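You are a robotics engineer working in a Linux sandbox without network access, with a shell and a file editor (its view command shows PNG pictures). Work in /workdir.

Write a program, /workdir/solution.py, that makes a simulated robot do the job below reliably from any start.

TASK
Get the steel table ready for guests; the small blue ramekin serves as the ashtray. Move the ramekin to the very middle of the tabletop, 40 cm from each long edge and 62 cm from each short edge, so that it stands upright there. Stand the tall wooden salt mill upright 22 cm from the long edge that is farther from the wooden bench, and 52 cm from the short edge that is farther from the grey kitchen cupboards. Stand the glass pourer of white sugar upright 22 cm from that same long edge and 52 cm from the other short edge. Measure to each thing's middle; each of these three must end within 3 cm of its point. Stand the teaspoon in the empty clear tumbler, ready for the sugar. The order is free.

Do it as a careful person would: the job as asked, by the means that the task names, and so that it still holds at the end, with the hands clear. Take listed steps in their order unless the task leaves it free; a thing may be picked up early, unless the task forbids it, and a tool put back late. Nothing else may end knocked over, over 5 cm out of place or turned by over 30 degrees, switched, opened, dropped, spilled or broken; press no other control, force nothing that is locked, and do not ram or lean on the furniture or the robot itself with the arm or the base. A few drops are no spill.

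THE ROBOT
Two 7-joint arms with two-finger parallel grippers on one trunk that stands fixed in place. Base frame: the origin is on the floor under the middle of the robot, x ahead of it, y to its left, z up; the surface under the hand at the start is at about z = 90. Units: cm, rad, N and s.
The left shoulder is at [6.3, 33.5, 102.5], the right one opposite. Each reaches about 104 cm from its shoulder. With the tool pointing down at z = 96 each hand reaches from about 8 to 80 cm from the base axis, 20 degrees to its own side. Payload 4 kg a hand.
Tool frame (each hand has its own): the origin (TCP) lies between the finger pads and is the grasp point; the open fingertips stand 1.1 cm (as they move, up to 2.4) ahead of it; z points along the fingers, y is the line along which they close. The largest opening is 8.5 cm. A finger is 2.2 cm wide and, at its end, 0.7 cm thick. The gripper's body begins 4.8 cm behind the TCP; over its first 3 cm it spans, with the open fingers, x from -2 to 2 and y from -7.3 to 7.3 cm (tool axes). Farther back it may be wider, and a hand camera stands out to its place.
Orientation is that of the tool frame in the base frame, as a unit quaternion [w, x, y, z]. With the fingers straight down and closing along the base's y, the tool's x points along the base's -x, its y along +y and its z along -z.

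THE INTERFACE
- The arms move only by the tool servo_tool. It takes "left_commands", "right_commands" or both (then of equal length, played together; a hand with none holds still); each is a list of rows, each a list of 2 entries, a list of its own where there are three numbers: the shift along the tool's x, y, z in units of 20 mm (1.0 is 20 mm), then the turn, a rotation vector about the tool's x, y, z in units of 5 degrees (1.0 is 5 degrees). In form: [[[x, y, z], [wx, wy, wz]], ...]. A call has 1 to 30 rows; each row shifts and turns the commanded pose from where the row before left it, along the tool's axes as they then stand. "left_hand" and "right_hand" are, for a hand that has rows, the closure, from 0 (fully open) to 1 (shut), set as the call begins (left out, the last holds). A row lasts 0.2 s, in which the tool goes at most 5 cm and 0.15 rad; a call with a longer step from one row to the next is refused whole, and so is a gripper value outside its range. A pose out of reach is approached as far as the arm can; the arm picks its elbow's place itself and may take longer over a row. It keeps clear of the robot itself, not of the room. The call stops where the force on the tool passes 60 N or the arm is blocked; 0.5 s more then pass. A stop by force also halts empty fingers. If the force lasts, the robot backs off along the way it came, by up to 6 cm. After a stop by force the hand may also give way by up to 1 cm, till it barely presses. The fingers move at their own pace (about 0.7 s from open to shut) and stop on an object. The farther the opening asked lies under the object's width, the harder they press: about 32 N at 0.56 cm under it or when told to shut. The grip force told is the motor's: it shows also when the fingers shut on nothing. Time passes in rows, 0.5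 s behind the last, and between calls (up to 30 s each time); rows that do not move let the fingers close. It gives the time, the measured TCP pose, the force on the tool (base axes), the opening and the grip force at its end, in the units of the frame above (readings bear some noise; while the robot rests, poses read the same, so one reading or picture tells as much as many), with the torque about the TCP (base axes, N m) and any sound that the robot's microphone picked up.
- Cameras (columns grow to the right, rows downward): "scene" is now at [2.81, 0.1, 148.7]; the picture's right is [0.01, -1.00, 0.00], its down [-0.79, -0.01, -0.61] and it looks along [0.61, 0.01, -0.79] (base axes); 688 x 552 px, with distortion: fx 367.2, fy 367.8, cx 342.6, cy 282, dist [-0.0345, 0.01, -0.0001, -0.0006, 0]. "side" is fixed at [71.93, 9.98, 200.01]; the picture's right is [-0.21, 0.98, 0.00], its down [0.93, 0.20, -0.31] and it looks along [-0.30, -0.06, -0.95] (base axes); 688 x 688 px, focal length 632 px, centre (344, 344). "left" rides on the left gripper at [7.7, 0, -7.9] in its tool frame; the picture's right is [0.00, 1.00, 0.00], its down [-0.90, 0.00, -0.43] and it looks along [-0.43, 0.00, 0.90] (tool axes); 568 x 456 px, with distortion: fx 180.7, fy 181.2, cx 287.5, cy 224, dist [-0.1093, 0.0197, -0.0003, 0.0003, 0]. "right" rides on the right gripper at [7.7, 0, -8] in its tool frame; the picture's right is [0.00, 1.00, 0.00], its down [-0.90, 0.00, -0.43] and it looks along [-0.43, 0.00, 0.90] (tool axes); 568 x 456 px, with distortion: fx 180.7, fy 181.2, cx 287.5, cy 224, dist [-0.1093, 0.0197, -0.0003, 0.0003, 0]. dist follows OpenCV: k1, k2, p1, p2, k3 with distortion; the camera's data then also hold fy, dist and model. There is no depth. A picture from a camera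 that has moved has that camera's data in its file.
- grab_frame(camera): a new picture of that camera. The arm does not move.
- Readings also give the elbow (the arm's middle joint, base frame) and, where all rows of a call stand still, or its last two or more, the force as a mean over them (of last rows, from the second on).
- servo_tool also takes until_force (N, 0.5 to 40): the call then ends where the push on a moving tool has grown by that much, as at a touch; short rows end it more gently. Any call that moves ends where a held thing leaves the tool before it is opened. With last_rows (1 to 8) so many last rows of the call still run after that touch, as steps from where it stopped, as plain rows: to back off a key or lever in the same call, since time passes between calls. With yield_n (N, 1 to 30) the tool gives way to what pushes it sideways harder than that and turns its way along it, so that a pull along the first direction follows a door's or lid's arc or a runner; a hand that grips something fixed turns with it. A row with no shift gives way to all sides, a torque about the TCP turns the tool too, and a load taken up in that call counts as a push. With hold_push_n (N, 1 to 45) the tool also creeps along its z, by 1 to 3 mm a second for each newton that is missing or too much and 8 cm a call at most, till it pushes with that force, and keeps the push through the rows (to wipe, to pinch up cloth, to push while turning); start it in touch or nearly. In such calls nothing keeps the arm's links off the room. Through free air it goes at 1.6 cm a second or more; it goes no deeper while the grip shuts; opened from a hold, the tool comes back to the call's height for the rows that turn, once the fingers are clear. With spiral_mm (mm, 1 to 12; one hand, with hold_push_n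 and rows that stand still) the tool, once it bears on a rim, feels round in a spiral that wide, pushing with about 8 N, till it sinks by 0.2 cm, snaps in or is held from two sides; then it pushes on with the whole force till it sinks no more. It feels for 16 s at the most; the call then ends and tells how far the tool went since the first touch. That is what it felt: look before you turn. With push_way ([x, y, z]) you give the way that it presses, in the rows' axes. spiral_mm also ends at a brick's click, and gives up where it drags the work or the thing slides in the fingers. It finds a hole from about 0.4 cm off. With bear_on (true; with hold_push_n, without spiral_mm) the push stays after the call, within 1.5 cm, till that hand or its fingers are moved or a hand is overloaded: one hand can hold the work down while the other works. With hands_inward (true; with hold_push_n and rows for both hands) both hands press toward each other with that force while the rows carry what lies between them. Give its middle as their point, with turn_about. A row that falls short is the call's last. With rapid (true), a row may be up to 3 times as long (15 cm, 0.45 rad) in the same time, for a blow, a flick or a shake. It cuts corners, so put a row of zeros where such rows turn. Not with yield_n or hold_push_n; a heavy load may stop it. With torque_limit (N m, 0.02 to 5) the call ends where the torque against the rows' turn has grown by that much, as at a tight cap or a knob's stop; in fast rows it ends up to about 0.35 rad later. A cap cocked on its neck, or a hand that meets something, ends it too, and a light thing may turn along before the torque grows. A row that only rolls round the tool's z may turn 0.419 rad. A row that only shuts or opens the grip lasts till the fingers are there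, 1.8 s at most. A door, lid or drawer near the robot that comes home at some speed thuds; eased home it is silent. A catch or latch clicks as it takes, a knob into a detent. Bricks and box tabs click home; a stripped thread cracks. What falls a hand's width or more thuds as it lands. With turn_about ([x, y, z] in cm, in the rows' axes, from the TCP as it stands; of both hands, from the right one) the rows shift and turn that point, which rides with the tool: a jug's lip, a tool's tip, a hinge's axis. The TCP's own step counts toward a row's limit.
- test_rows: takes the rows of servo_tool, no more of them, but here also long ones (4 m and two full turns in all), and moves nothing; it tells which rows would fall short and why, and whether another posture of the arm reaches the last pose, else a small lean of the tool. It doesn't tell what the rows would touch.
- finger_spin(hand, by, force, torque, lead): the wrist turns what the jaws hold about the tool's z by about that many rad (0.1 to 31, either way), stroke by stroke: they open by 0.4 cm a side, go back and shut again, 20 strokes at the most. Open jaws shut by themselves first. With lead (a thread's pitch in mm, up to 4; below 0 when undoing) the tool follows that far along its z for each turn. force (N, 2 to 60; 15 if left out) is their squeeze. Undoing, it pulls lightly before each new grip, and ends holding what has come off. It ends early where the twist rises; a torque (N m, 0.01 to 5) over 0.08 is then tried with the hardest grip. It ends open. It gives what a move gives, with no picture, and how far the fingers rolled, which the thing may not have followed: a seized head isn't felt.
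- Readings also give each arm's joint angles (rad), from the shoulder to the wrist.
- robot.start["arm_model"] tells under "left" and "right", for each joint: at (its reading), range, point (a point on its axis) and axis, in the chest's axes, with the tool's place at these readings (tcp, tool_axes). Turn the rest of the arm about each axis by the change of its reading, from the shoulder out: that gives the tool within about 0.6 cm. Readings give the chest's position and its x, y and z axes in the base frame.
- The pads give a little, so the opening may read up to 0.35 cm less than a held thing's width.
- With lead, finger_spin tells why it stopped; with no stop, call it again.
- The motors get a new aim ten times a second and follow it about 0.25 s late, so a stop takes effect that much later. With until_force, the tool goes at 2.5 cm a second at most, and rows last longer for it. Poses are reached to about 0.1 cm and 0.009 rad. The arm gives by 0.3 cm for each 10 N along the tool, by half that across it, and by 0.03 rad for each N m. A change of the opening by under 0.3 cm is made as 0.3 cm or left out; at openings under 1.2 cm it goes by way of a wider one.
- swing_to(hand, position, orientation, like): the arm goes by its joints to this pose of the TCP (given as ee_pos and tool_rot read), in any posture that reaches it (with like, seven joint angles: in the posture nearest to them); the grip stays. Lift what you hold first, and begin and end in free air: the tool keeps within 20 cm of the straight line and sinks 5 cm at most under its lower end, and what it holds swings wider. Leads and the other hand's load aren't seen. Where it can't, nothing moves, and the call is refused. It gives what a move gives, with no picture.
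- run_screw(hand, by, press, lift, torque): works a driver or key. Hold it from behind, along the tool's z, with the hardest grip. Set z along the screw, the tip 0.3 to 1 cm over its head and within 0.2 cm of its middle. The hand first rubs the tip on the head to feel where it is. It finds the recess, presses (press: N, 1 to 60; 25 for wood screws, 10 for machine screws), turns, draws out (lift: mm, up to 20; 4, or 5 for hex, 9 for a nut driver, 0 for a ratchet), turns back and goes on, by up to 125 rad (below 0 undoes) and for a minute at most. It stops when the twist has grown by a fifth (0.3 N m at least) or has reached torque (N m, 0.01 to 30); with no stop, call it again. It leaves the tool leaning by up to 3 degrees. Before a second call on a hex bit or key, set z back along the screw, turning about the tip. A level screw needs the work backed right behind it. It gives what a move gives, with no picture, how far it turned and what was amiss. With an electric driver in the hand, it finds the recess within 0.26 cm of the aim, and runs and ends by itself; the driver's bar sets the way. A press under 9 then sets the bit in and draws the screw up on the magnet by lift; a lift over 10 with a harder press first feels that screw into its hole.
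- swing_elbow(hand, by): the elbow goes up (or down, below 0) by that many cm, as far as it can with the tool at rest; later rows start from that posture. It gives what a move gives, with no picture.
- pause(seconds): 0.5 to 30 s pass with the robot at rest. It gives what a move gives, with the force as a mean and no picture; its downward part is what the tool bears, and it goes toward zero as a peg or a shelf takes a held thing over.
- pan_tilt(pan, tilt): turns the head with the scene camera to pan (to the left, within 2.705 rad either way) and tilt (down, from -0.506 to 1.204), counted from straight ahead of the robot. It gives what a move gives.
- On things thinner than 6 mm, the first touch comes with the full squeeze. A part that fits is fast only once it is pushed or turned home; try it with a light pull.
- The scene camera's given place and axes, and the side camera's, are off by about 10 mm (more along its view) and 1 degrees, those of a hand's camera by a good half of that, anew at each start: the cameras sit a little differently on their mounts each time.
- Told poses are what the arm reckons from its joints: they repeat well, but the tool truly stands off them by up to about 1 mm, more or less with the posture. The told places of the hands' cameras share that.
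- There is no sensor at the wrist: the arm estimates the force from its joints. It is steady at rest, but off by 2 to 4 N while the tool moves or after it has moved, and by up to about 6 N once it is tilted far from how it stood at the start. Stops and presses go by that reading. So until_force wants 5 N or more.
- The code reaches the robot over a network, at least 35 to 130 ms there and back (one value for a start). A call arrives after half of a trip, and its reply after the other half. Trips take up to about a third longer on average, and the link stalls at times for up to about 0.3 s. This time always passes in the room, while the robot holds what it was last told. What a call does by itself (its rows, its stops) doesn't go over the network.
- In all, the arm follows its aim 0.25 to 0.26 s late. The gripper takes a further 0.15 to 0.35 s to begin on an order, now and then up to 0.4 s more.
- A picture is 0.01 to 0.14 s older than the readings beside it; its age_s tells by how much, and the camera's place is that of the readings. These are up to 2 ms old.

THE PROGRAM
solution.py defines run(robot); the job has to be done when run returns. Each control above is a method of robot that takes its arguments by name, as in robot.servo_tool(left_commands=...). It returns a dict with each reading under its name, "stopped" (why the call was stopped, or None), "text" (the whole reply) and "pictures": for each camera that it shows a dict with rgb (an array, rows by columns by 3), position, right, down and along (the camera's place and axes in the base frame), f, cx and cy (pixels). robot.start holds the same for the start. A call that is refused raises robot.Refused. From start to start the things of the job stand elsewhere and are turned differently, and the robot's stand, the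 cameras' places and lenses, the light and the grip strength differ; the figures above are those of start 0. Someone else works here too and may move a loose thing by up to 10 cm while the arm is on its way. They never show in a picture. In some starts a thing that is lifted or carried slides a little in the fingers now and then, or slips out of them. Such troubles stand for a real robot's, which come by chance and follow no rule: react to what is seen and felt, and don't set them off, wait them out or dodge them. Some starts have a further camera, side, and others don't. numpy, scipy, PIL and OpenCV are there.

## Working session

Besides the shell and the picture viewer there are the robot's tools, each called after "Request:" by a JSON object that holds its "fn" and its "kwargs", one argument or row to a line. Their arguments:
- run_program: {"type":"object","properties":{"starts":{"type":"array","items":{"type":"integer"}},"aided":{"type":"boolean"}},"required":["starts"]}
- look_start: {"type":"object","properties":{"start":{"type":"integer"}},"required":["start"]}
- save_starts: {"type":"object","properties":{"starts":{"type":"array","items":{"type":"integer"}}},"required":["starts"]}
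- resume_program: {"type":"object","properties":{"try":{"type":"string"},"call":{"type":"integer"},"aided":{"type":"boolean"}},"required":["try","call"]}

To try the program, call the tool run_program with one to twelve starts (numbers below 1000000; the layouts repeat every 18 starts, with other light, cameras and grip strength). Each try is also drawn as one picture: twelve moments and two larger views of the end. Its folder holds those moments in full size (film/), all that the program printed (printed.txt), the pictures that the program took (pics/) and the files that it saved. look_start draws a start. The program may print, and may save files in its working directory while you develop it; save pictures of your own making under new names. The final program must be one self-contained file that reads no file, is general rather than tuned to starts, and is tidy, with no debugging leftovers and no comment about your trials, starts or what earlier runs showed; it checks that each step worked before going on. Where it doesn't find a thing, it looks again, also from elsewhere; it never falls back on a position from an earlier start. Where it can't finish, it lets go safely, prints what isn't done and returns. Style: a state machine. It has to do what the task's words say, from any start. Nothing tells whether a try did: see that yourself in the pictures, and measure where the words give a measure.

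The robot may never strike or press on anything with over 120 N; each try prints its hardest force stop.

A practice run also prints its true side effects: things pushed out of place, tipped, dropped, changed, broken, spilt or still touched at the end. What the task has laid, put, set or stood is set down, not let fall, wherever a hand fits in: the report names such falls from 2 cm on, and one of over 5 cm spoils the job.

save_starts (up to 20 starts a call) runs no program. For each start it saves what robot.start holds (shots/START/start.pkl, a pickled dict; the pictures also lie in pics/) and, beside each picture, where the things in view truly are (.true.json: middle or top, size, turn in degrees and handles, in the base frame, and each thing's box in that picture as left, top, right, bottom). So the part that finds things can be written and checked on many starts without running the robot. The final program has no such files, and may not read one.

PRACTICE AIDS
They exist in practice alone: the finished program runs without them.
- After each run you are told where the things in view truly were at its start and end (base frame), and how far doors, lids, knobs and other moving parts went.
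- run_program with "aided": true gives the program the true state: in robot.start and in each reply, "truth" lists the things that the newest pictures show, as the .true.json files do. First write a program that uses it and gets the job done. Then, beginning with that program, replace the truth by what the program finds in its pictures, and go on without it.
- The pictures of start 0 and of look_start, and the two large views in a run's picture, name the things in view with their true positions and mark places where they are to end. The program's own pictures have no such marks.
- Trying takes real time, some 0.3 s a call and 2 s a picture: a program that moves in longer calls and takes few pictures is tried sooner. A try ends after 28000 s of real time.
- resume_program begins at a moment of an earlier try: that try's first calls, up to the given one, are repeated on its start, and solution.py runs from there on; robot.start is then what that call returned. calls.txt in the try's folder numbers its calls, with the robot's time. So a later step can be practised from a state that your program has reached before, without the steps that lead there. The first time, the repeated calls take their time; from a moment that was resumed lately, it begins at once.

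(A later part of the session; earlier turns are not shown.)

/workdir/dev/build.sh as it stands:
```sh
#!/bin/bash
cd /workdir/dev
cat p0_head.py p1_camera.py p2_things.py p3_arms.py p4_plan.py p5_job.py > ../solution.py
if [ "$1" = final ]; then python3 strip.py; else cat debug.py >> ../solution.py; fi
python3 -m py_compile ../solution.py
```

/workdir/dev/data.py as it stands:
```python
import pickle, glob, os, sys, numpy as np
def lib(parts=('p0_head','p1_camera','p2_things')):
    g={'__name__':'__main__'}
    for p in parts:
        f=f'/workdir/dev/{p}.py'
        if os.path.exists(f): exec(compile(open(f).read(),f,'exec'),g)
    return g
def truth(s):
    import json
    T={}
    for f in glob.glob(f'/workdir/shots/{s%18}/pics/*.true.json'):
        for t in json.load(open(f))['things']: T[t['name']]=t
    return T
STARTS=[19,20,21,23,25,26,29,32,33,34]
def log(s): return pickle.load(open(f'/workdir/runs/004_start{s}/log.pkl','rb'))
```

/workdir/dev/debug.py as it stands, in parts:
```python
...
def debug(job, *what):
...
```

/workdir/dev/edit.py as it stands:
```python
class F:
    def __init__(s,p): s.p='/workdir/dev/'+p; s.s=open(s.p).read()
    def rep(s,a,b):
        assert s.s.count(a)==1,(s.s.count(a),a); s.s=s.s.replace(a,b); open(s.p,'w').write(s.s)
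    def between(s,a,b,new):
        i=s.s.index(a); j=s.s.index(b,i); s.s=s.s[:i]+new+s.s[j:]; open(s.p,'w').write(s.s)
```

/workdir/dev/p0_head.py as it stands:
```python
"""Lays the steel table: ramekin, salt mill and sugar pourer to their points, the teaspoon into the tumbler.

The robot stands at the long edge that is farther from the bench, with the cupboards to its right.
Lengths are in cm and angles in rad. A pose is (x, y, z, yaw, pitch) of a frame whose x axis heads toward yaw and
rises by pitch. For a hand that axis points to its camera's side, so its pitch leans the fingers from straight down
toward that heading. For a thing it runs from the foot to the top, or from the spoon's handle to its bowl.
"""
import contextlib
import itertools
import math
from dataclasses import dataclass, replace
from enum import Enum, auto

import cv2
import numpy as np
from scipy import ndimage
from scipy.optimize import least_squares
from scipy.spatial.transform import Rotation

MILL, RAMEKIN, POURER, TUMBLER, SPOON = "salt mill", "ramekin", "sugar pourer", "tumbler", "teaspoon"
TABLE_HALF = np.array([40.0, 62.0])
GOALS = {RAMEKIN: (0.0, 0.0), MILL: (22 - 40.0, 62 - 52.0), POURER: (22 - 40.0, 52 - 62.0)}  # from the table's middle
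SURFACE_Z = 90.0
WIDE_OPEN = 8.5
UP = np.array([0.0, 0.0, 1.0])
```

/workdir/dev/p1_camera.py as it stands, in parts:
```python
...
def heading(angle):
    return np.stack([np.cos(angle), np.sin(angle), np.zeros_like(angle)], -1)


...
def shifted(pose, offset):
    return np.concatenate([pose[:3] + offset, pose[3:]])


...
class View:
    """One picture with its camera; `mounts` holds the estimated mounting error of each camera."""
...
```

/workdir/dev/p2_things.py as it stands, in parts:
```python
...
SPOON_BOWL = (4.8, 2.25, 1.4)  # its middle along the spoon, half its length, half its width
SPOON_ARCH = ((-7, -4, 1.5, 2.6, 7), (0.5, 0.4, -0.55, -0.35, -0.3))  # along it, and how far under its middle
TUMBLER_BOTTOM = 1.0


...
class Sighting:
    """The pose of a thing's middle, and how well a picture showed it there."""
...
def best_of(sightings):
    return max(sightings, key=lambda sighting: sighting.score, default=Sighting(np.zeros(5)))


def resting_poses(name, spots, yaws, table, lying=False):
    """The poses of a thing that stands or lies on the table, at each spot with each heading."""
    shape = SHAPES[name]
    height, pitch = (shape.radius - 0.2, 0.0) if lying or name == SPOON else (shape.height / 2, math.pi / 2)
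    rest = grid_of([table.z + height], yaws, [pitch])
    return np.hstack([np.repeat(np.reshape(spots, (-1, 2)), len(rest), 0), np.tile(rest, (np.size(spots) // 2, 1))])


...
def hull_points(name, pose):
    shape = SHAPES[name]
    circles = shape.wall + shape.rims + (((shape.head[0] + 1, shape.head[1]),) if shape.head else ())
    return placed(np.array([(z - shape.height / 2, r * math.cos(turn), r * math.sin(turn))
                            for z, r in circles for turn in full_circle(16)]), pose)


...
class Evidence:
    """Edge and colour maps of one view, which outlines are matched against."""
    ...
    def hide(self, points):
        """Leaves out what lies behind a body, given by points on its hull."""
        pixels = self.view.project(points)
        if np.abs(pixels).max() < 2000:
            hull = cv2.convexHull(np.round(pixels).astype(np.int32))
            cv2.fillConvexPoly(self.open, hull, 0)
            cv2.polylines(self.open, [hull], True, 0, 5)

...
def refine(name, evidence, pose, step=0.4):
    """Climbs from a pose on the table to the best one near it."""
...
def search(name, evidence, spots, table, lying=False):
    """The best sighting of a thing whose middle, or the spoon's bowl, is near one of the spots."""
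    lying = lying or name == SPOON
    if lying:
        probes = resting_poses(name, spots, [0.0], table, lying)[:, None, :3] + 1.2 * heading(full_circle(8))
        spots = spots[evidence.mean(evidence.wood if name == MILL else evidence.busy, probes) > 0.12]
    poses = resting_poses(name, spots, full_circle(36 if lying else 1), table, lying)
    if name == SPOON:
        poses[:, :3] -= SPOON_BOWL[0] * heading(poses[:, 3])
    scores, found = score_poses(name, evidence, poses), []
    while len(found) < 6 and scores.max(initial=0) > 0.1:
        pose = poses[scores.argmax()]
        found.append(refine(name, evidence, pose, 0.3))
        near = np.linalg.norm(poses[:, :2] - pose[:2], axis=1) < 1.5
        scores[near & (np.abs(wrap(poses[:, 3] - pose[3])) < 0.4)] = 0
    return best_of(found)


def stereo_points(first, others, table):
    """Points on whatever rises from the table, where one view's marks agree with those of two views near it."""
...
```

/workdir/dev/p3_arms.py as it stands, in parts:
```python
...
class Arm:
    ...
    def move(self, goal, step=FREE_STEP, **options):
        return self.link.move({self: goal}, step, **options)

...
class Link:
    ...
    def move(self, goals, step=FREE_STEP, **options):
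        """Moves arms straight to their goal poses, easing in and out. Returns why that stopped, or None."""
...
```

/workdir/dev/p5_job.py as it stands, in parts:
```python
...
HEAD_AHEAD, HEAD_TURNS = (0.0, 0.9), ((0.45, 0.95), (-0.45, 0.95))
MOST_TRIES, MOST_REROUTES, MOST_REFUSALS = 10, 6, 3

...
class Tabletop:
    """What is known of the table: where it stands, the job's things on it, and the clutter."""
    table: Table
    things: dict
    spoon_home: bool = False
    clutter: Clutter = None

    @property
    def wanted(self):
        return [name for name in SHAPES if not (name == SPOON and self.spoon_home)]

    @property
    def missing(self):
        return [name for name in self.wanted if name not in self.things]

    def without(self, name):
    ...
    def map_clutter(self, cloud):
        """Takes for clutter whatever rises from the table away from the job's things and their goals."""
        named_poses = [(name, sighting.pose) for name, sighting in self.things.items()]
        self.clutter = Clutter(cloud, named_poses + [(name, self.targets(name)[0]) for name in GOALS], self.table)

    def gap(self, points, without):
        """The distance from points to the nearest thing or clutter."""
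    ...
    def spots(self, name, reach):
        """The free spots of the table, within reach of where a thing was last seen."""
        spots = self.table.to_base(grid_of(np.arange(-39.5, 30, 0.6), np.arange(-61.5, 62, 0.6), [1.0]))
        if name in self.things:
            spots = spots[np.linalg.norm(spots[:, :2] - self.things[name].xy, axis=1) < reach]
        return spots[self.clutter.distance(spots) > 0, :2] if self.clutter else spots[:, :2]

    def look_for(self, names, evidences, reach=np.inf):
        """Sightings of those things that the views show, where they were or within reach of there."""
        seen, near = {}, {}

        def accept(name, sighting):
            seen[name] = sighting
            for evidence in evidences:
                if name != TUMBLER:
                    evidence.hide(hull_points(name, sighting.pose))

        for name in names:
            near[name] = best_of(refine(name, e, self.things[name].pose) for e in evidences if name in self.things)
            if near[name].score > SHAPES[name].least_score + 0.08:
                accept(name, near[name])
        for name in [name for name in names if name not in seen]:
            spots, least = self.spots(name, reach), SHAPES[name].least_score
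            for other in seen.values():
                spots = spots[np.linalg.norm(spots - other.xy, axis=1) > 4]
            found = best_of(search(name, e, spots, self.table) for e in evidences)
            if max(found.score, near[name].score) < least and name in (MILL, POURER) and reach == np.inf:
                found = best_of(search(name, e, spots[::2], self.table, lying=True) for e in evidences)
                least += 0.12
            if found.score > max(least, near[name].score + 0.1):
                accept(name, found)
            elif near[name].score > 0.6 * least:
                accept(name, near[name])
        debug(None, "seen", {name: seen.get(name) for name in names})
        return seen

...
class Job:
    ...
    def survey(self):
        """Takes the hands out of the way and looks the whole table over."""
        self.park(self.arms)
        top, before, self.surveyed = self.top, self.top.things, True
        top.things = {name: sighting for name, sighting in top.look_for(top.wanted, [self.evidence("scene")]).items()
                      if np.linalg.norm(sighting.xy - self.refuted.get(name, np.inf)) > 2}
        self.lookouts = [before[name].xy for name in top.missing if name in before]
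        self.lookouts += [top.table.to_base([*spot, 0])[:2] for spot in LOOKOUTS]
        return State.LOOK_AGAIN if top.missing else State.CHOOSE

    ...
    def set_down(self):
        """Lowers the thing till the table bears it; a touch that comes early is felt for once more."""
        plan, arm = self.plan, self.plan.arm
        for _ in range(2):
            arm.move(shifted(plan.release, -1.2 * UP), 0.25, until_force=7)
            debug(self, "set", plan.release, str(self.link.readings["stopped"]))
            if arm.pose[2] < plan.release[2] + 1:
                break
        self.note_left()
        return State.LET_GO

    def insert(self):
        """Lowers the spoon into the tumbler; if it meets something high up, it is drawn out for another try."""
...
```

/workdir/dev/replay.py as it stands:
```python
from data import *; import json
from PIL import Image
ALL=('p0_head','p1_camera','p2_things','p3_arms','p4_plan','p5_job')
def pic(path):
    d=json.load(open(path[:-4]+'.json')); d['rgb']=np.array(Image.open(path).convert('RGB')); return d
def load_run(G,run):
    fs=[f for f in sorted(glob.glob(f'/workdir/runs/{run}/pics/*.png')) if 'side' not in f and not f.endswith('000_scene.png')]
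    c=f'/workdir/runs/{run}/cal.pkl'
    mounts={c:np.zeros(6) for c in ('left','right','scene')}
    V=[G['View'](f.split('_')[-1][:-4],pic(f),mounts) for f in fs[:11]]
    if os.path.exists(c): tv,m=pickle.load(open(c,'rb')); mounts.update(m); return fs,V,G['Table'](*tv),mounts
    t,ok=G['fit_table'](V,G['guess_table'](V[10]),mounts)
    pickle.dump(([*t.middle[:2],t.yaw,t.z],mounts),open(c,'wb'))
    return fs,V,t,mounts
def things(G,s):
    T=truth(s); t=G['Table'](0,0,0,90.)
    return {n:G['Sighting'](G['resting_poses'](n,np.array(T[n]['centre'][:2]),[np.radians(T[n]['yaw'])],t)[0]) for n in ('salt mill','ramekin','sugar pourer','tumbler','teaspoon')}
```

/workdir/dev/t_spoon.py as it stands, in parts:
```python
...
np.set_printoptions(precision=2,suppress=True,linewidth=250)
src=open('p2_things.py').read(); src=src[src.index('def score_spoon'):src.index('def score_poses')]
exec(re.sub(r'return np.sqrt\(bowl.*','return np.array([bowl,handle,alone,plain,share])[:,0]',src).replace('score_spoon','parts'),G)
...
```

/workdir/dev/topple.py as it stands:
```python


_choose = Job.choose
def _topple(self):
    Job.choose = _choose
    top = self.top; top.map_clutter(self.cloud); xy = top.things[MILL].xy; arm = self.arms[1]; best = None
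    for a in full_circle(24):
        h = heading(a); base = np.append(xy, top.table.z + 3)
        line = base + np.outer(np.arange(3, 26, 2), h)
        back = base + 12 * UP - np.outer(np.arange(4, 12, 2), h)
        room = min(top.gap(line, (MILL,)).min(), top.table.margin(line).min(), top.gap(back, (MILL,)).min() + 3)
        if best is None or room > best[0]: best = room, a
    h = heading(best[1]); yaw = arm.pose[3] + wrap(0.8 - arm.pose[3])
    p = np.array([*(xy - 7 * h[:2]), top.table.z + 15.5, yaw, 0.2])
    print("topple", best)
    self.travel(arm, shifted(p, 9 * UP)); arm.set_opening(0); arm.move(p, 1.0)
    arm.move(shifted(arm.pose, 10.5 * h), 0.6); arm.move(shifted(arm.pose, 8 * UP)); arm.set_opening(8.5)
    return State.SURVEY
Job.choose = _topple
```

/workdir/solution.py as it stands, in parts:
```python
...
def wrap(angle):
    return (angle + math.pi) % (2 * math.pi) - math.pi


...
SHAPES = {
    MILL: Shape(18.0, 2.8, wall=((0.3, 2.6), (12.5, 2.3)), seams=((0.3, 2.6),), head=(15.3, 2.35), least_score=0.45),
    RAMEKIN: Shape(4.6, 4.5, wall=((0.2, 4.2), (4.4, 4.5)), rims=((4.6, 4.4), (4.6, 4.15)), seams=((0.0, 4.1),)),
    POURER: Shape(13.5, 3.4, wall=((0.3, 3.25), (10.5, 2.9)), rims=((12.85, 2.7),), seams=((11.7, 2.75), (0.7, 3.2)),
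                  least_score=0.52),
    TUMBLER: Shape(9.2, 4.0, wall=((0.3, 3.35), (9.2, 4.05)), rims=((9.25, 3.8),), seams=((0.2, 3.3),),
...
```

View /tmp/b.png

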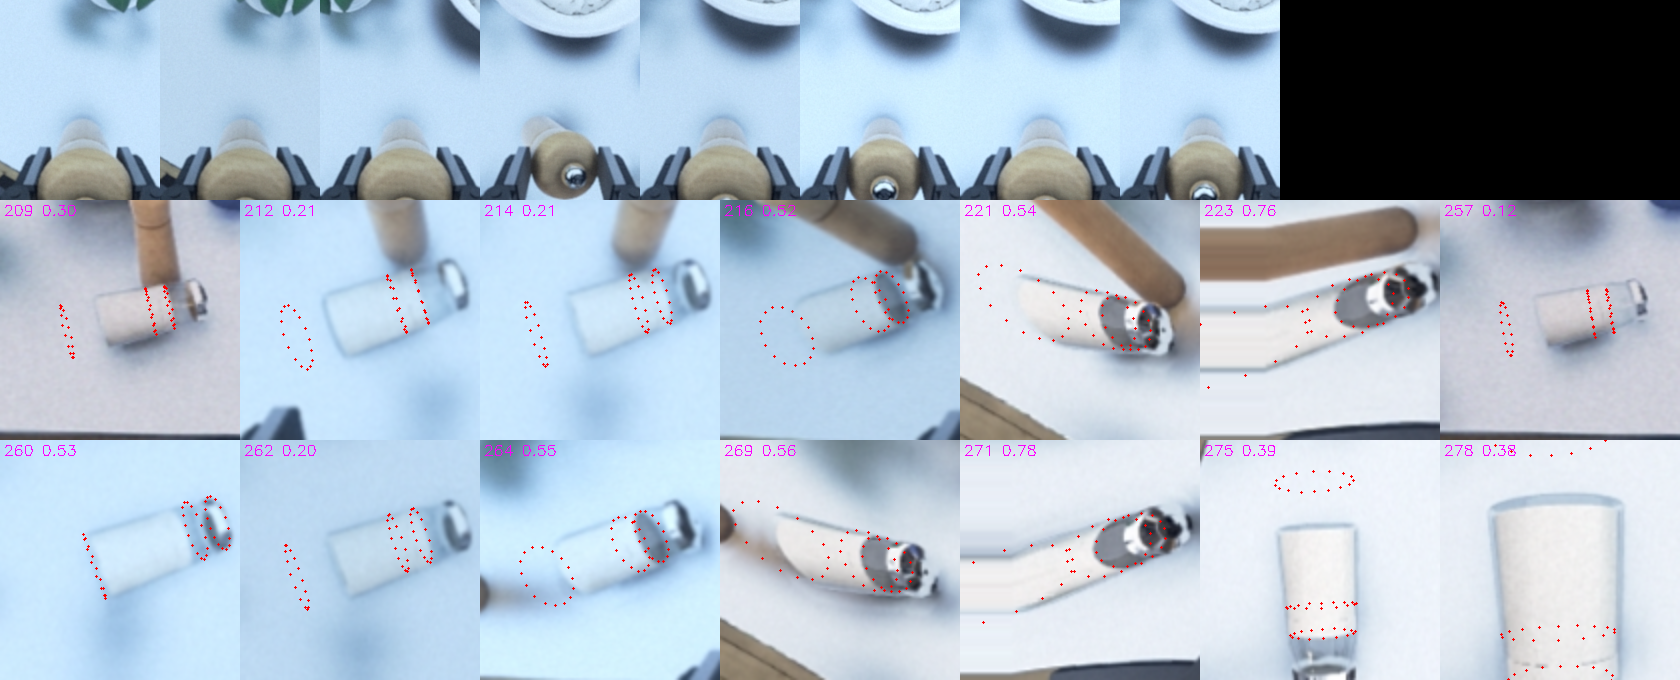

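```bash
cd /workdir/dev && python3 - <<'E'
from edit import F
f=F('p2_things.py')
f.rep('''    """The best sighting of a thing whose middle, or the spoon's bowl, is near one of the spots."""''','''    """The best sighting of a thing whose middle or, if it lies, whose most striking part is near one of the spots."""''')
f.rep('''    if name == SPOON:
        poses[:, :3] -= SPOON_BOWL[0] * heading(poses[:, 3])
''','''    if lying:
        poses[:, :3] -= STRIKING_PARTS[name] * heading(poses[:, 3])
''')
f.rep('''TUMBLER_BOTTOM = 1.0
''','''STRIKING_PARTS = {SPOON: SPOON_BOWL[0], POURER: 5.6, MILL: 0.0}  # bowl, cap and wooden body, from the middle on
TUMBLER_BOTTOM = 1.0
''')
E
cat > t_lying.py <<'E'
from replay import *; import time
G=lib(ALL); G['debug']=lambda *a:None; globals().update({k:v for k,v in G.items() if k!="__name__"})
np.set_printoptions(precision=2,suppress=True,linewidth=200)
run='015_start72'; fs,V,t,m=load_run(G,run)
calls=[l.split() for l in open(f'/workdir/runs/{run}/calls.txt')]
grabs=[i+1 for i,c in enumerate([c for c in calls if 'test_rows' not in c]) if 'grab_frame' in c]
fs=[f for f in fs if not f.split('/')[-1].startswith('000')]
pose=resting_poses(POURER,[45.25,10.45],[5.04],t,True)[0]; out=[]
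top=Tabletop(t,things(G,72)); top.map_clutter(np.concatenate([stereo_points(V[k],[V[k+2],V[k+4]],t) for k in (4,5)])); spots=top.spots(POURER,np.inf)
far=spots[np.linalg.norm(spots-pose[:2],axis=1)>15]
for c in (209,212,214,216,218,221,223,257,260,264,269,271,275,278,282,289,310):
    k=min(range(len(grabs)),key=lambda i:abs(grabs[i]-c)); f=fs[k]; v=View(f.split('_')[-1][:-4],pic(f),m); e=Evidence(v,t)
    for n,xy in ((MILL,(52.2,10.2) if c<230 else (40.2,34.2)),(RAMEKIN,(70.3,.6))): e.hide(hull_points(n,resting_poses(n,xy,[0],t)[0]))
    s=refine(POURER,e,pose); t0=time.time(); a=search(POURER,e,spots[::2],t,True); t1=time.time()-t0; b=search(POURER,e,far[::2],t,True)
    print(c,v.camera,'true',s.pose[[0,1,3]],round(s.score,2),'search',a.pose[[0,1,3]],round(a.score,2),'false',b.pose[:2],round(b.score,2),round(t1,1))
E
python3 t_lying.py
```

```text
209 scene true [45.25 10.45  5.03] 0.43 search [96.23 49.79  1.26] 0.45 false [96.23 49.79] 0.45 1.9
212 left true [45.3  10.3   5.03] 0.62 search [45.33 10.27  5.03] 0.62 false [79.69 45.9 ] 0.45 1.3
214 left true [45.   10.25  5.08] 0.54 search [ 35.05 -37.25   4.69] 0.61 false [ 35.05 -37.25] 0.61 1.3
216 left true [45.3  10.15  5.06] 0.5 search [59.45 52.46  4.48] 0.53 false [59.57 52.8 ] 0.53 1.0
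218 left true [45.25 10.45  5.04] 0.0 search [77.3  53.36  4.92] 0.37 false [77.3  53.36] 0.37 1.1
221 right true [45.05  9.9   5.02] 0.6 search [45.03  9.97  5.03] 0.6 false [ 26.82 -27.85] 0.43 0.8
223 right true [45.15 10.15  5.05] 0.7 search [43.8  14.27  5.03] 0.76 false [ 71.36 -34.32] 0.53 0.7
257 scene true [45.2  10.35  5.  ] 0.42 search [96.8  50.29  1.24] 0.46 false [96.8  50.29] 0.46 2.0
260 left true [45.2  10.45  5.04] 0.53 search [ 35.2  -35.08   4.77] 0.58 false [ 35.05 -36.58] 0.6 1.3
264 left true [45.3  10.35  5.03] 0.49 search [37.82 44.89  3.27] 0.62 false [37.82 43.62] 0.62 1.2
269 right true [44.8  10.1   5.07] 0.6 search [44.81 10.12  5.07] 0.6 false [ 26.97 -28.3 ] 0.44 0.8
271 right true [45.05 10.    5.07] 0.66 search [44.02 14.04  5.02] 0.78 false [ 71.68 -34.29] 0.54 0.6
275 right true [44.75 10.4   5.08] 0.72 search [44.73 10.41  5.07] 0.72 false [52.24 53.27] 0.53 0.9
278 right true [44.95 10.45  5.03] 0.75 search [44.96 10.42  5.03] 0.75 false [48.62 36.35] 0.36 0.3
282 right true [44.85 10.9   5.03] 0.73 search [44.88 10.87  5.02] 0.72 false [48.7 34.7] 0.3 0.2
289 scene true [45.2  10.35  5.  ] 0.43 search [96.31 49.72  1.3 ] 0.47 false [96.31 49.72] 0.47 1.8
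310 scene true [45.25 10.35  5.  ] 0.41 search [80.17  8.58  1.76] 0.52 false [80.17  8.58] 0.52 2.2
```

```bash
cd /workdir/dev && python3 - <<'E'
from edit import F
f=F('p0_head.py')
f.rep("from dataclasses import dataclass, replace","from dataclasses import dataclass, field, replace")
f=F('p5_job.py')
f.rep('''    clutter: Clutter = None
''','''    clutter: Clutter = None
    last_spots: dict = field(default_factory=dict)
''')
f.rep('''    def look_for(self, names, evidences, reach=np.inf):''','''    def toppling_spots(self, name):
        """The free spots that a thing may have fallen and rolled to from where it last was."""
        spots = self.spots(name, np.inf)[::2]
        spots = spots[np.linalg.norm(spots - self.last_spots.get(name, np.inf), axis=1) < 30]
        return spots[self.gap(np.insert(spots, 2, self.table.z + 3, axis=1), (name,)) > 2]

    def look_for(self, names, evidences, reach=np.inf):''')
f.rep('''                found = best_of(search(name, e, spots[::2], self.table, lying=True) for e in evidences)
                least += 0.12
''','''                found = best_of(search(name, e, self.toppling_spots(name), self.table, lying=True) for e in evidences)
''')
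f.rep('''        top, before, self.surveyed = self.top, self.top.things, True
''','''        top, self.surveyed = self.top, True
        top.last_spots.update({name: sighting.xy for name, sighting in top.things.items()})
''')
f.rep("self.lookouts = [before[name].xy for name in top.missing if name in before]","self.lookouts = [top.last_spots[name] for name in top.missing if name in top.last_spots]")
f.rep('''        """Lowers the thing till the table bears it; a touch that comes early is felt for once more."""
        plan, arm = self.plan, self.plan.arm
        for _ in range(2):
            arm.move(shifted(plan.release, -1.2 * UP), 0.25, until_force=7)
            debug(self, "set", plan.release, str(self.link.readings["stopped"]))
            if arm.pose[2] < plan.release[2] + 1:
''','''        """Lowers the thing till the table bears it; a touch that comes early or not at all is felt for once more."""
        plan, arm = self.plan, self.plan.arm
        for depth in (1.2, 4.5):
            touched = arm.move(shifted(plan.release, -depth * UP), 0.25, until_force=7)
            debug(self, "set", plan.release, touched)
            if touched and arm.pose[2] < plan.release[2] + 1:
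''')
f.rep("MOST_REFUSALS = 10, 6, 3","MOST_REFUSALS = 14, 6, 3")
f=F('p2_things.py')
f.rep('''    lying = lying or name == SPOON
    if lying:
''','''    lying = lying or name == SPOON
    if lying and len(spots):
''')
f=F('t_lying.py')
f.between("for c in (209","    print(c","""top.last_spots[POURER]=np.array([42.5,6.9]); top.spoon_home=True; del top.things[SPOON],top.things[POURER]
for c in (209,212,214,216,218,221,223,257,260,264,269,271,275,278,282,289,310):
    k=min(range(len(grabs)),key=lambda i:abs(grabs[i]-c)); f=fs[k]; v=View(f.split('_')[-1][:-4],pic(f),m); e=Evidence(v,t)
    for n,xy in ((MILL,(52.2,10.2) if c<230 else (40.2,34.2)),(RAMEKIN,(70.3,.6))): top.things[n]=Sighting(resting_poses(n,xy,[0],t)[0]); e.hide(hull_points(n,top.things[n].pose))
    spots=top.toppling_spots(POURER); far=spots[np.linalg.norm(spots-pose[:2],axis=1)>15]
    s=refine(POURER,e,pose); t0=time.time(); a=search(POURER,e,spots,t,True); t1=time.time()-t0; b=search(POURER,e,far,t,True)
""")
open('t_lying.py','a').write("top.last_spots.clear(); print(top.look_for([POURER],[e]), top.toppling_spots(POURER).shape)\n")
E
python3 t_lying.py
```

```text
209 scene true [45.25 10.45  5.03] 0.43 search [45.27 10.45  5.02] 0.43 false [32.38 23.56] 0.13 0.2
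212 left true [45.3  10.3   5.03] 0.62 search [45.33 10.27  5.03] 0.62 false [24.83 34.7 ] 0.37 0.2
214 left true [45.   10.25  5.08] 0.54 search [44.96 10.27  5.07] 0.54 false [37.69 20.07] 0.26 0.2
216 left true [45.3  10.15  5.06] 0.5 search [44.96 11.32  5.04] 0.51 false [37.22 35.29] 0.35 0.3
218 left true [45.25 10.45  5.04] 0.0 search [26.04 28.77 -0.09] 0.34 false [26.04 28.77] 0.34 0.1
221 right true [45.05  9.9   5.02] 0.6 search [45.03  9.97  5.03] 0.6 false [36.63 24.04] 0.38 0.4
223 right true [45.15 10.15  5.05] 0.7 search [43.8  14.27  5.03] 0.76 false [0. 0.] 0.0 0.3
257 scene true [45.2  10.35  5.  ] 0.42 search [45.2  10.38  5.  ] 0.42 false [32.68 22.81] 0.14 0.2
260 left true [45.2  10.45  5.04] 0.53 search [45.03 10.26  5.08] 0.52 false [37.99 18.57] 0.25 0.2
264 left true [45.3  10.35  5.03] 0.49 search [37.2  36.24  3.31] 0.6 false [37.2  36.24] 0.6 0.3
269 right true [44.8  10.1   5.07] 0.6 search [44.81 10.12  5.07] 0.6 false [36.4  21.79] 0.42 0.4
271 right true [45.05 10.    5.07] 0.66 search [44.02 14.04  5.02] 0.78 false [37.58 14.93] 0.19 0.2
275 right true [44.75 10.4   5.08] 0.72 search [44.73 10.42  5.07] 0.72 false [37.16 35.22] 0.4 0.3
278 right true [44.95 10.45  5.03] 0.75 search [44.96 10.42  5.03] 0.75 false [36.41  9.43] 0.39 0.2
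282 right true [44.85 10.9   5.03] 0.73 search [44.88 10.87  5.02] 0.72 false [26.39 27.55] 0.29 0.2
289 scene true [45.2  10.35  5.  ] 0.43 search [45.22 10.34  4.99] 0.43 false [32.23 22.81] 0.14 0.2
310 scene true [45.25 10.35  5.  ] 0.41 search [45.2  10.38  5.  ] 0.41 false [60.97 17.73] 0.23 0.2
{} (0, 2)
```

```bash
cd /workdir/dev && python3 - <<'E'
from edit import F
f=F('p5_job.py')
f.rep('''            if max(found.score, near[name].score) < least and name in (MILL, POURER) and reach == np.inf:
                found = best_of(search(name, e, self.toppling_spots(name), self.table, lying=True) for e in evidences)
''','''            may_lie = name in (MILL, POURER) and (reach == np.inf or self.things[name].lying)
            if may_lie and max(found.score, near[name].score) < least:
                found = best_of(search(name, e, self.toppling_spots(name), self.table, lying=True) for e in evidences)
                least *= 0.9
''')
s=open('topple.py').read().replace('MILL','VICTIM').replace('top.table.z + 15.5','top.table.z + SHAPES[VICTIM].height - 2.3').replace('arm = self.arms[1]','arm = self.arms[0]').replace('wrap(0.8 -','wrap(-0.8 -').replace('xy - 7 * h','xy - 7.5 * h').replace('10.5 * h','10 * h')
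open('topple2.py','w').write('\nVICTIM = POURER\n'+s)
E
./build.sh; cat topple2.py >> ../solution.py
```

```text
(no output)
```

Request:
{"fn": "run_program", "kwargs": {
  "starts": [36,39,43]
}}

```text
start 36: the program ran to its end; ended at 261 s after 172 calls; force stops 0; side effects: none; picture: runs/016_start36/film.png
truly, at the start (base frame, cm): ramekin middle [52.1, 0.4, 92.3], turned -163.0 degrees; steel table top [70.0, 0.0, 90.0], turned -90.0 degrees; salt mill middle [54.5, -23.0, 99.0], turned -91.0 degrees; sugar pourer middle [38.0, 43.1, 96.7], turned -113.0 degrees; teaspoon middle [39.3, 6.2, 90.7], turned -51.0 degrees; tumbler middle [33.9, -33.3, 94.6], turned 171.0 degrees; basil sprig middle [61.2, 36.3, 99.7], turned -111.0 degrees; basil sprig middle [57.0, 42.6, 98.9], turned -85.0 degrees
truly, at the end (base frame, cm): ramekin middle [70.4, 0.7, 92.3], turned 177.0 degrees; steel table top [70.0, 0.0, 90.0], turned -90.0 degrees; salt mill middle [52.1, 9.9, 99.0], turned -91.0 degrees; sugar pourer middle [52.3, -10.0, 96.7], turned -116.0 degrees; teaspoon middle [34.0, -32.0, 96.8], turned -87.0 degrees; tumbler middle [33.9, -33.3, 94.6], turned 171.0 degrees; basil sprig middle [60.3, 45.4, 99.9], turned -103.0 degrees; basil sprig middle [57.0, 42.6, 98.9], turned -85.0 degrees
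truly, parts that move: kitchen scale tare button slides from 0 (shut) to 2 (open) mm: -0 at the start, -0 to -0 on the way, -0 at the end
topple (np.float64(9.055385138137417), np.float64(5.235987755982988))
The table is ready.

start 39: the program ran to its end; ended at 346 s after 219 calls; force stops 0; side effects: none; picture: runs/016_start39/film.png
truly, at the start (base frame, cm): ramekin middle [58.4, 6.6, 92.3], turned -50.0 degrees; steel table top [75.0, -5.0, 90.0], turned -90.0 degrees; salt mill middle [59.2, -13.8, 99.0], turned -144.0 degrees; sugar pourer middle [40.1, 19.1, 96.7], turned 151.0 degrees; teaspoon middle [59.5, -5.5, 90.7], turned 169.0 degrees; tumbler middle [43.9, -56.1, 94.6], turned 66.0 degrees; basil sprig middle [66.2, 31.3, 99.7], turned -111.0 degrees; basil sprig middle [62.0, 37.6, 98.9], turned -85.0 degrees
truly, at the end (base frame, cm): ramekin middle [75.2, -4.3, 92.3], turned -43.0 degrees; steel table top [75.0, -5.0, 90.0], turned -90.0 degrees; salt mill middle [57.0, 5.2, 99.0], turned -144.0 degrees; sugar pourer middle [57.3, -14.4, 96.7], turned 153.0 degrees; teaspoon middle [44.9, -55.3, 96.7], turned -152.0 degrees; tumbler middle [43.9, -56.1, 94.6], turned 66.0 degrees
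truly, parts that move: kitchen scale tare button slides from 0 (shut) to 2 (open) mm: -0 at the start, -0 to -0 on the way, -0 at the end
topple (np.float64(6.002270499902686), np.float64(1.308996938995747))
The table is ready.

start 43: the program ran to its end; ended at 314 s after 201 calls; force stops 0; side effects: none; picture: runs/016_start43/film.png
truly, at the start (base frame, cm): ramekin middle [46.0, 7.8, 92.3], turned 9.0 degrees; steel table top [65.0, -5.0, 90.0], turned -90.0 degrees; salt mill middle [43.9, -22.5, 99.0], turned -48.0 degrees; sugar pourer middle [35.4, 30.0, 96.7], turned 107.0 degrees; teaspoon middle [41.2, -3.6, 90.7], turned 0.0 degrees; tumbler middle [29.8, -33.6, 94.6], turned 167.0 degrees; basil sprig middle [56.2, 31.3, 99.7], turned -111.0 degrees; basil sprig middle [52.0, 37.6, 98.9], turned -85.0 degrees; flour bowl middle [68.5, 15.4, 94.0], turned -90.0 degrees; serving spoon middle [68.1, 19.9, 95.5], turned -87.0 degrees; dough ball middle [70.0, -23.0, 91.7]; basil sprig middle [62.7, 34.4, 98.6], turned -92.0 degrees; basil sprig middle [55.3, 40.4, 99.9], turned -103.0 degrees; dough ball middle [69.3, -36.3, 91.8]; wide glass middle [57.5, 36.6, 95.0], turned -90.0 degrees
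truly, at the end (base frame, cm): ramekin middle [65.0, -4.3, 92.3], turned 10.0 degrees; steel table top [65.0, -5.0, 90.0], turned -90.0 degrees; salt mill middle [47.1, 5.3, 99.0], turned -45.0 degrees; sugar pourer middle [47.1, -14.5, 96.7], turned 107.0 degrees; teaspoon middle [29.9, -34.9, 96.7], turned 103.0 degrees; tumbler middle [29.8, -33.6, 94.6], turned 167.0 degrees; basil sprig middle [55.3, 40.4, 99.9], turned -103.0 degrees; basil sprig middle [52.0, 37.6, 98.9], turned -85.0 degrees
truly, parts that move: kitchen scale tare button slides from 0 (shut) to 2 (open) mm: -0 at the start, -0 to -0 on the way, -0 at the end
topple (np.float64(6.097376364210707), np.float64(4.71238898038469))
The table is ready.
```

```bash
cd /workdir; grep -E "PLAN|LOOK_AGAIN| set " runs/016_start*/log.txt | cut -c1-220 | head -80; ls runs | tail -20
```

```text
runs/016_start36/log.txt:  64.2 #26 PLAN teaspoon right lean 10 side 1 cost 9.6 grasp [38.25  7.91 92.59 -0.87  0.17] release [ 34.4  -32.93  99.96  -1.57  -0.92] legs 4 top 19.0 
runs/016_start36/log.txt: 108.2 #55 set [ 34.4  -32.93  99.96  -1.57  -0.92] None | at [ 34.36 -33.04 100.01  -1.57  -0.91] F [1.2, 0.7, 1.6] w 0.76
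runs/016_start36/log.txt: 123.5 #64 PLAN ramekin right lean 20 side 1 cost 11.3 grasp [48.13  0.33 94.49  1.57  0.35] release [66.74  2.15 94.49  1.05  0.35] legs 3 top 3.5 
runs/016_start36/log.txt: 157.1 #90 set [66.74  2.15 94.49  1.05  0.35] stopped in row 17 (right hand): touch;  | at [66.73  2.23 94.96  1.04  0.35] F [1.8, -1.1, -1.1] w 0.72
runs/016_start36/log.txt: 172.8 #98 PLAN salt mill right lean 20 side 1 cost 0.2 grasp [ 54.95 -23.06 104.19   0.52   0.35] release [ 52.31  10.03 104.19   0.52   0.35] legs 4 top 3.5 
runs/016_start36/log.txt: 203.8 #123 set [ 52.31  10.03 104.19   0.52   0.35] stopped in row 19 (right hand): touch;  | at [ 52.2   10.01 104.18   0.53   0.35] F [0.6, 0.6, -0.5] w 4.75
runs/016_start36/log.txt: 214.1 #128 PLAN sugar pourer left lean 20 side 1 cost 1.1 grasp [ 41.91  36.83 100.59   0.     0.35] release [ 52.36  -9.97 100.59   0.     0.35] legs 6 top 3.5 
runs/016_start36/log.txt: 249.4 #162 set [ 52.36  -9.97 100.59   0.     0.35] stopped in row 17 (left hand): touch;  | at [ 52.39 -10.   101.01  -0.     0.35] F [0.0, 1.5, 0.3] w 5.88
runs/016_start39/log.txt:  62.9 #26 PLAN ramekin right lean 20 side 1 cost 23.8 grasp [55.33  8.83 94.52  1.05  0.35] release [71.66 -2.59 94.52  1.05  0.35] legs 4 top 3.5 
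runs/016_start39/log.txt: 105.8 #54 set [71.66 -2.59 94.52  1.05  0.35] stopped in row 19 (right hand): touch;  | at [71.69 -2.57 94.67  1.04  0.35] F [-1.2, 1.1, 1.6] w 0.72
runs/016_start39/log.txt: 120.1 #61 PLAN salt mill right lean 20 side 1 cost 5.4 grasp [ 59.28 -13.67 104.22   0.     0.35] release [ 57.25   5.33 104.22   0.     0.35] legs 5 top 3.5 
runs/016_start39/log.txt: 159.9 #89 set [ 57.25   5.33 104.22   0.     0.35] stopped in row 19 (right hand): touch;  | at [ 57.15   5.3  104.26   0.     0.36] F [0.6, 0.2, 0.5] w 4.72
runs/016_start39/log.txt: 169.8 #94 PLAN teaspoon right lean 0 side -1 cost 13.0 grasp [61.77 -5.74 92.47 -0.2  -0.  ] release [ 44.28 -55.64  99.94   0.52   1.09] legs 6 top 19.1 
runs/016_start39/log.txt: 223.5 #130 set [ 44.28 -55.64  99.94   0.52   1.09] None | at [ 44.33 -55.64  99.79   0.52   1.09] F [-1.0, 1.0, 3.0] w 0.72
runs/016_start39/log.txt: 236.5 #137 PLAN sugar pourer left lean 24 side 1 cost 12.2 grasp [44.17 31.1  93.22 -1.86  0.42] release [ 57.26 -14.67  98.77  -2.88  -1.15] legs 6 top 9.0 
runs/016_start39/log.txt: 259.0 #153 PLAN sugar pourer left lean 24 side 1 cost 8.6 grasp [43.9  31.08 95.29 -1.85  0.42] release [43.34 29.16 98.77 -1.83 -1.15] legs 3 top 7.0 
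runs/016_start39/log.txt: 260.9 #156 PLAN sugar pourer left lean 24 side 1 cost 8.2 grasp [43.82 31.04 96.75 -1.85  0.42] release [43.26 29.12 98.77 -1.83 -1.15] legs 2 top 5.5 
runs/016_start39/log.txt: 272.2 #163 set [43.26 29.12 98.77 -1.83 -1.15] stopped in row 17 (left hand): touch;  | at [43.25 29.1  98.84 -1.83 -1.15] F [-2.3, -1.4, -6.1] w 5.96
runs/016_start39/log.txt: 288.2 #170 PLAN sugar pourer right lean 28 side 1 cost 1.2 grasp [ 43.6   29.5  100.62   0.79   0.49] release [ 57.26 -14.67 100.62   0.79   0.49] legs 6 top 3.5 
runs/016_start39/log.txt: 327.6 #205 set [ 57.26 -14.67 100.62   0.79   0.49] stopped in row 18 (right hand): touch;  | at [ 57.27 -14.6  100.65   0.78   0.49] F [0.5, -1.3, 0.6] w 5.88
runs/016_start43/log.txt:  68.0 #27 PLAN teaspoon right lean 10 side 1 cost 11.3 grasp [39.42 -3.63 92.4   0.    0.17] release [ 29.73 -33.72 100.01   1.83  -1.04] legs 4 top 19.4 
runs/016_start43/log.txt: 111.9 #56 set [ 29.73 -33.72 100.01   1.83  -1.04] None | at [ 29.65 -33.73 100.17   1.84  -1.04] F [2.3, 0.1, -0.8] w 0.75
runs/016_start43/log.txt: 129.1 #64 PLAN ramekin right lean 12 side 1 cost 9.6 grasp [42.04  8.89 94.3   1.31  0.21] release [61.04 -3.61 94.3   1.31  0.21] legs 4 top 3.5 
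runs/016_start43/log.txt: 163.4 #92 set [61.04 -3.61 94.3   1.31  0.21] stopped in row 18 (right hand): touch;  | at [61.05 -3.57 94.56  1.31  0.21] F [-0.6, 0.7, 0.4] w 0.71
runs/016_start43/log.txt: 182.6 #101 PLAN salt mill right lean 20 side 1 cost 0.2 grasp [ 43.85 -22.61 104.     1.05   0.35] release [ 47.05   5.32 104.     1.05   0.35] legs 4 top 3.5 
runs/016_start43/log.txt: 206.9 #122 PLAN salt mill right lean 20 side 1 cost 0.5 grasp [ 45.92  -3.93 107.42   1.04   0.35] release [ 45.92  -3.93 104.     1.05   0.35] legs 1 top 0.1 
runs/016_start43/log.txt: 213.7 #126 set [ 45.92  -3.93 104.     1.05   0.35] stopped in row 19 (right hand): touch;  | at [ 46.04  -3.91 103.96   1.05   0.35] F [0.0, 1.4, -0.8] w 4.73
runs/016_start43/log.txt: 224.2 #131 PLAN salt mill right lean 20 side 1 cost 0.2 grasp [ 46.14  -4.01 104.     1.57   0.35] release [ 47.05   5.32 104.     1.57   0.35] legs 2 top 3.5 
runs/016_start43/log.txt: 253.0 #151 set [ 47.05   5.32 104.     1.57   0.35] stopped in row 18 (right hand): touch;  | at [ 47.08   5.3  103.98   1.57   0.35] F [0.6, 1.5, 1.3] w 4.73
runs/016_start43/log.txt: 265.8 #157 PLAN sugar pourer right lean 20 side 1 cost 1.0 grasp [ 35.5   23.71 100.4    0.52   0.35] release [ 47.05 -14.68 100.4    0.52   0.35] legs 5 top 3.5 
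runs/016_start43/log.txt: 303.1 #189 set [ 47.05 -14.68 100.4    0.52   0.35] stopped in row 18 (right hand): touch;  | at [ 47.1  -14.56 100.42   0.53   0.35] F [0.4, 0.9, -1.9] w 5.85
013_start63
014_start36
014_start38
014_start42
014_start46
015_start72
015_start73
015_start74
015_start75
015_start76
015_start77
015_start78
015_start79
015_start80
015_start81
015_start82
015_start83
016_start36
016_start39
016_start43
```

```bash
cd /workdir/dev && cat build.sh && ./build.sh final && wc /workdir/solution.py && grep -n -i -E "topple|debug|log\(|open\(|truth|start 0|trial" /workdir/solution.py | head -30
```

```text
#!/bin/bash
cd /workdir/dev
cat p0_head.py p1_camera.py p2_things.py p3_arms.py p4_plan.py p5_job.py > ../solution.py
if [ "$1" = final ]; then python3 strip.py; else cat debug.py >> ../solution.py; fi
python3 -m py_compile ../solution.py
long lines: [] lines 1621
 1621  9516 80905 /workdir/solution.py
287:        trial, trial_mounts = unpack(values)
289:            np.sum((view.project(trial.to_base(points), trial_mounts[view.camera]) - pixels) * normal, -1)
416:        logs = np.log(smooth + 12)
650:        smooth = cv2.GaussianBlur(np.log(view.rgb + 20), (0, 0), 1.2)
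1237:        """Spare poses that bring a thing well toward the middle of the robot's edge, or a toppled one upright."""
```

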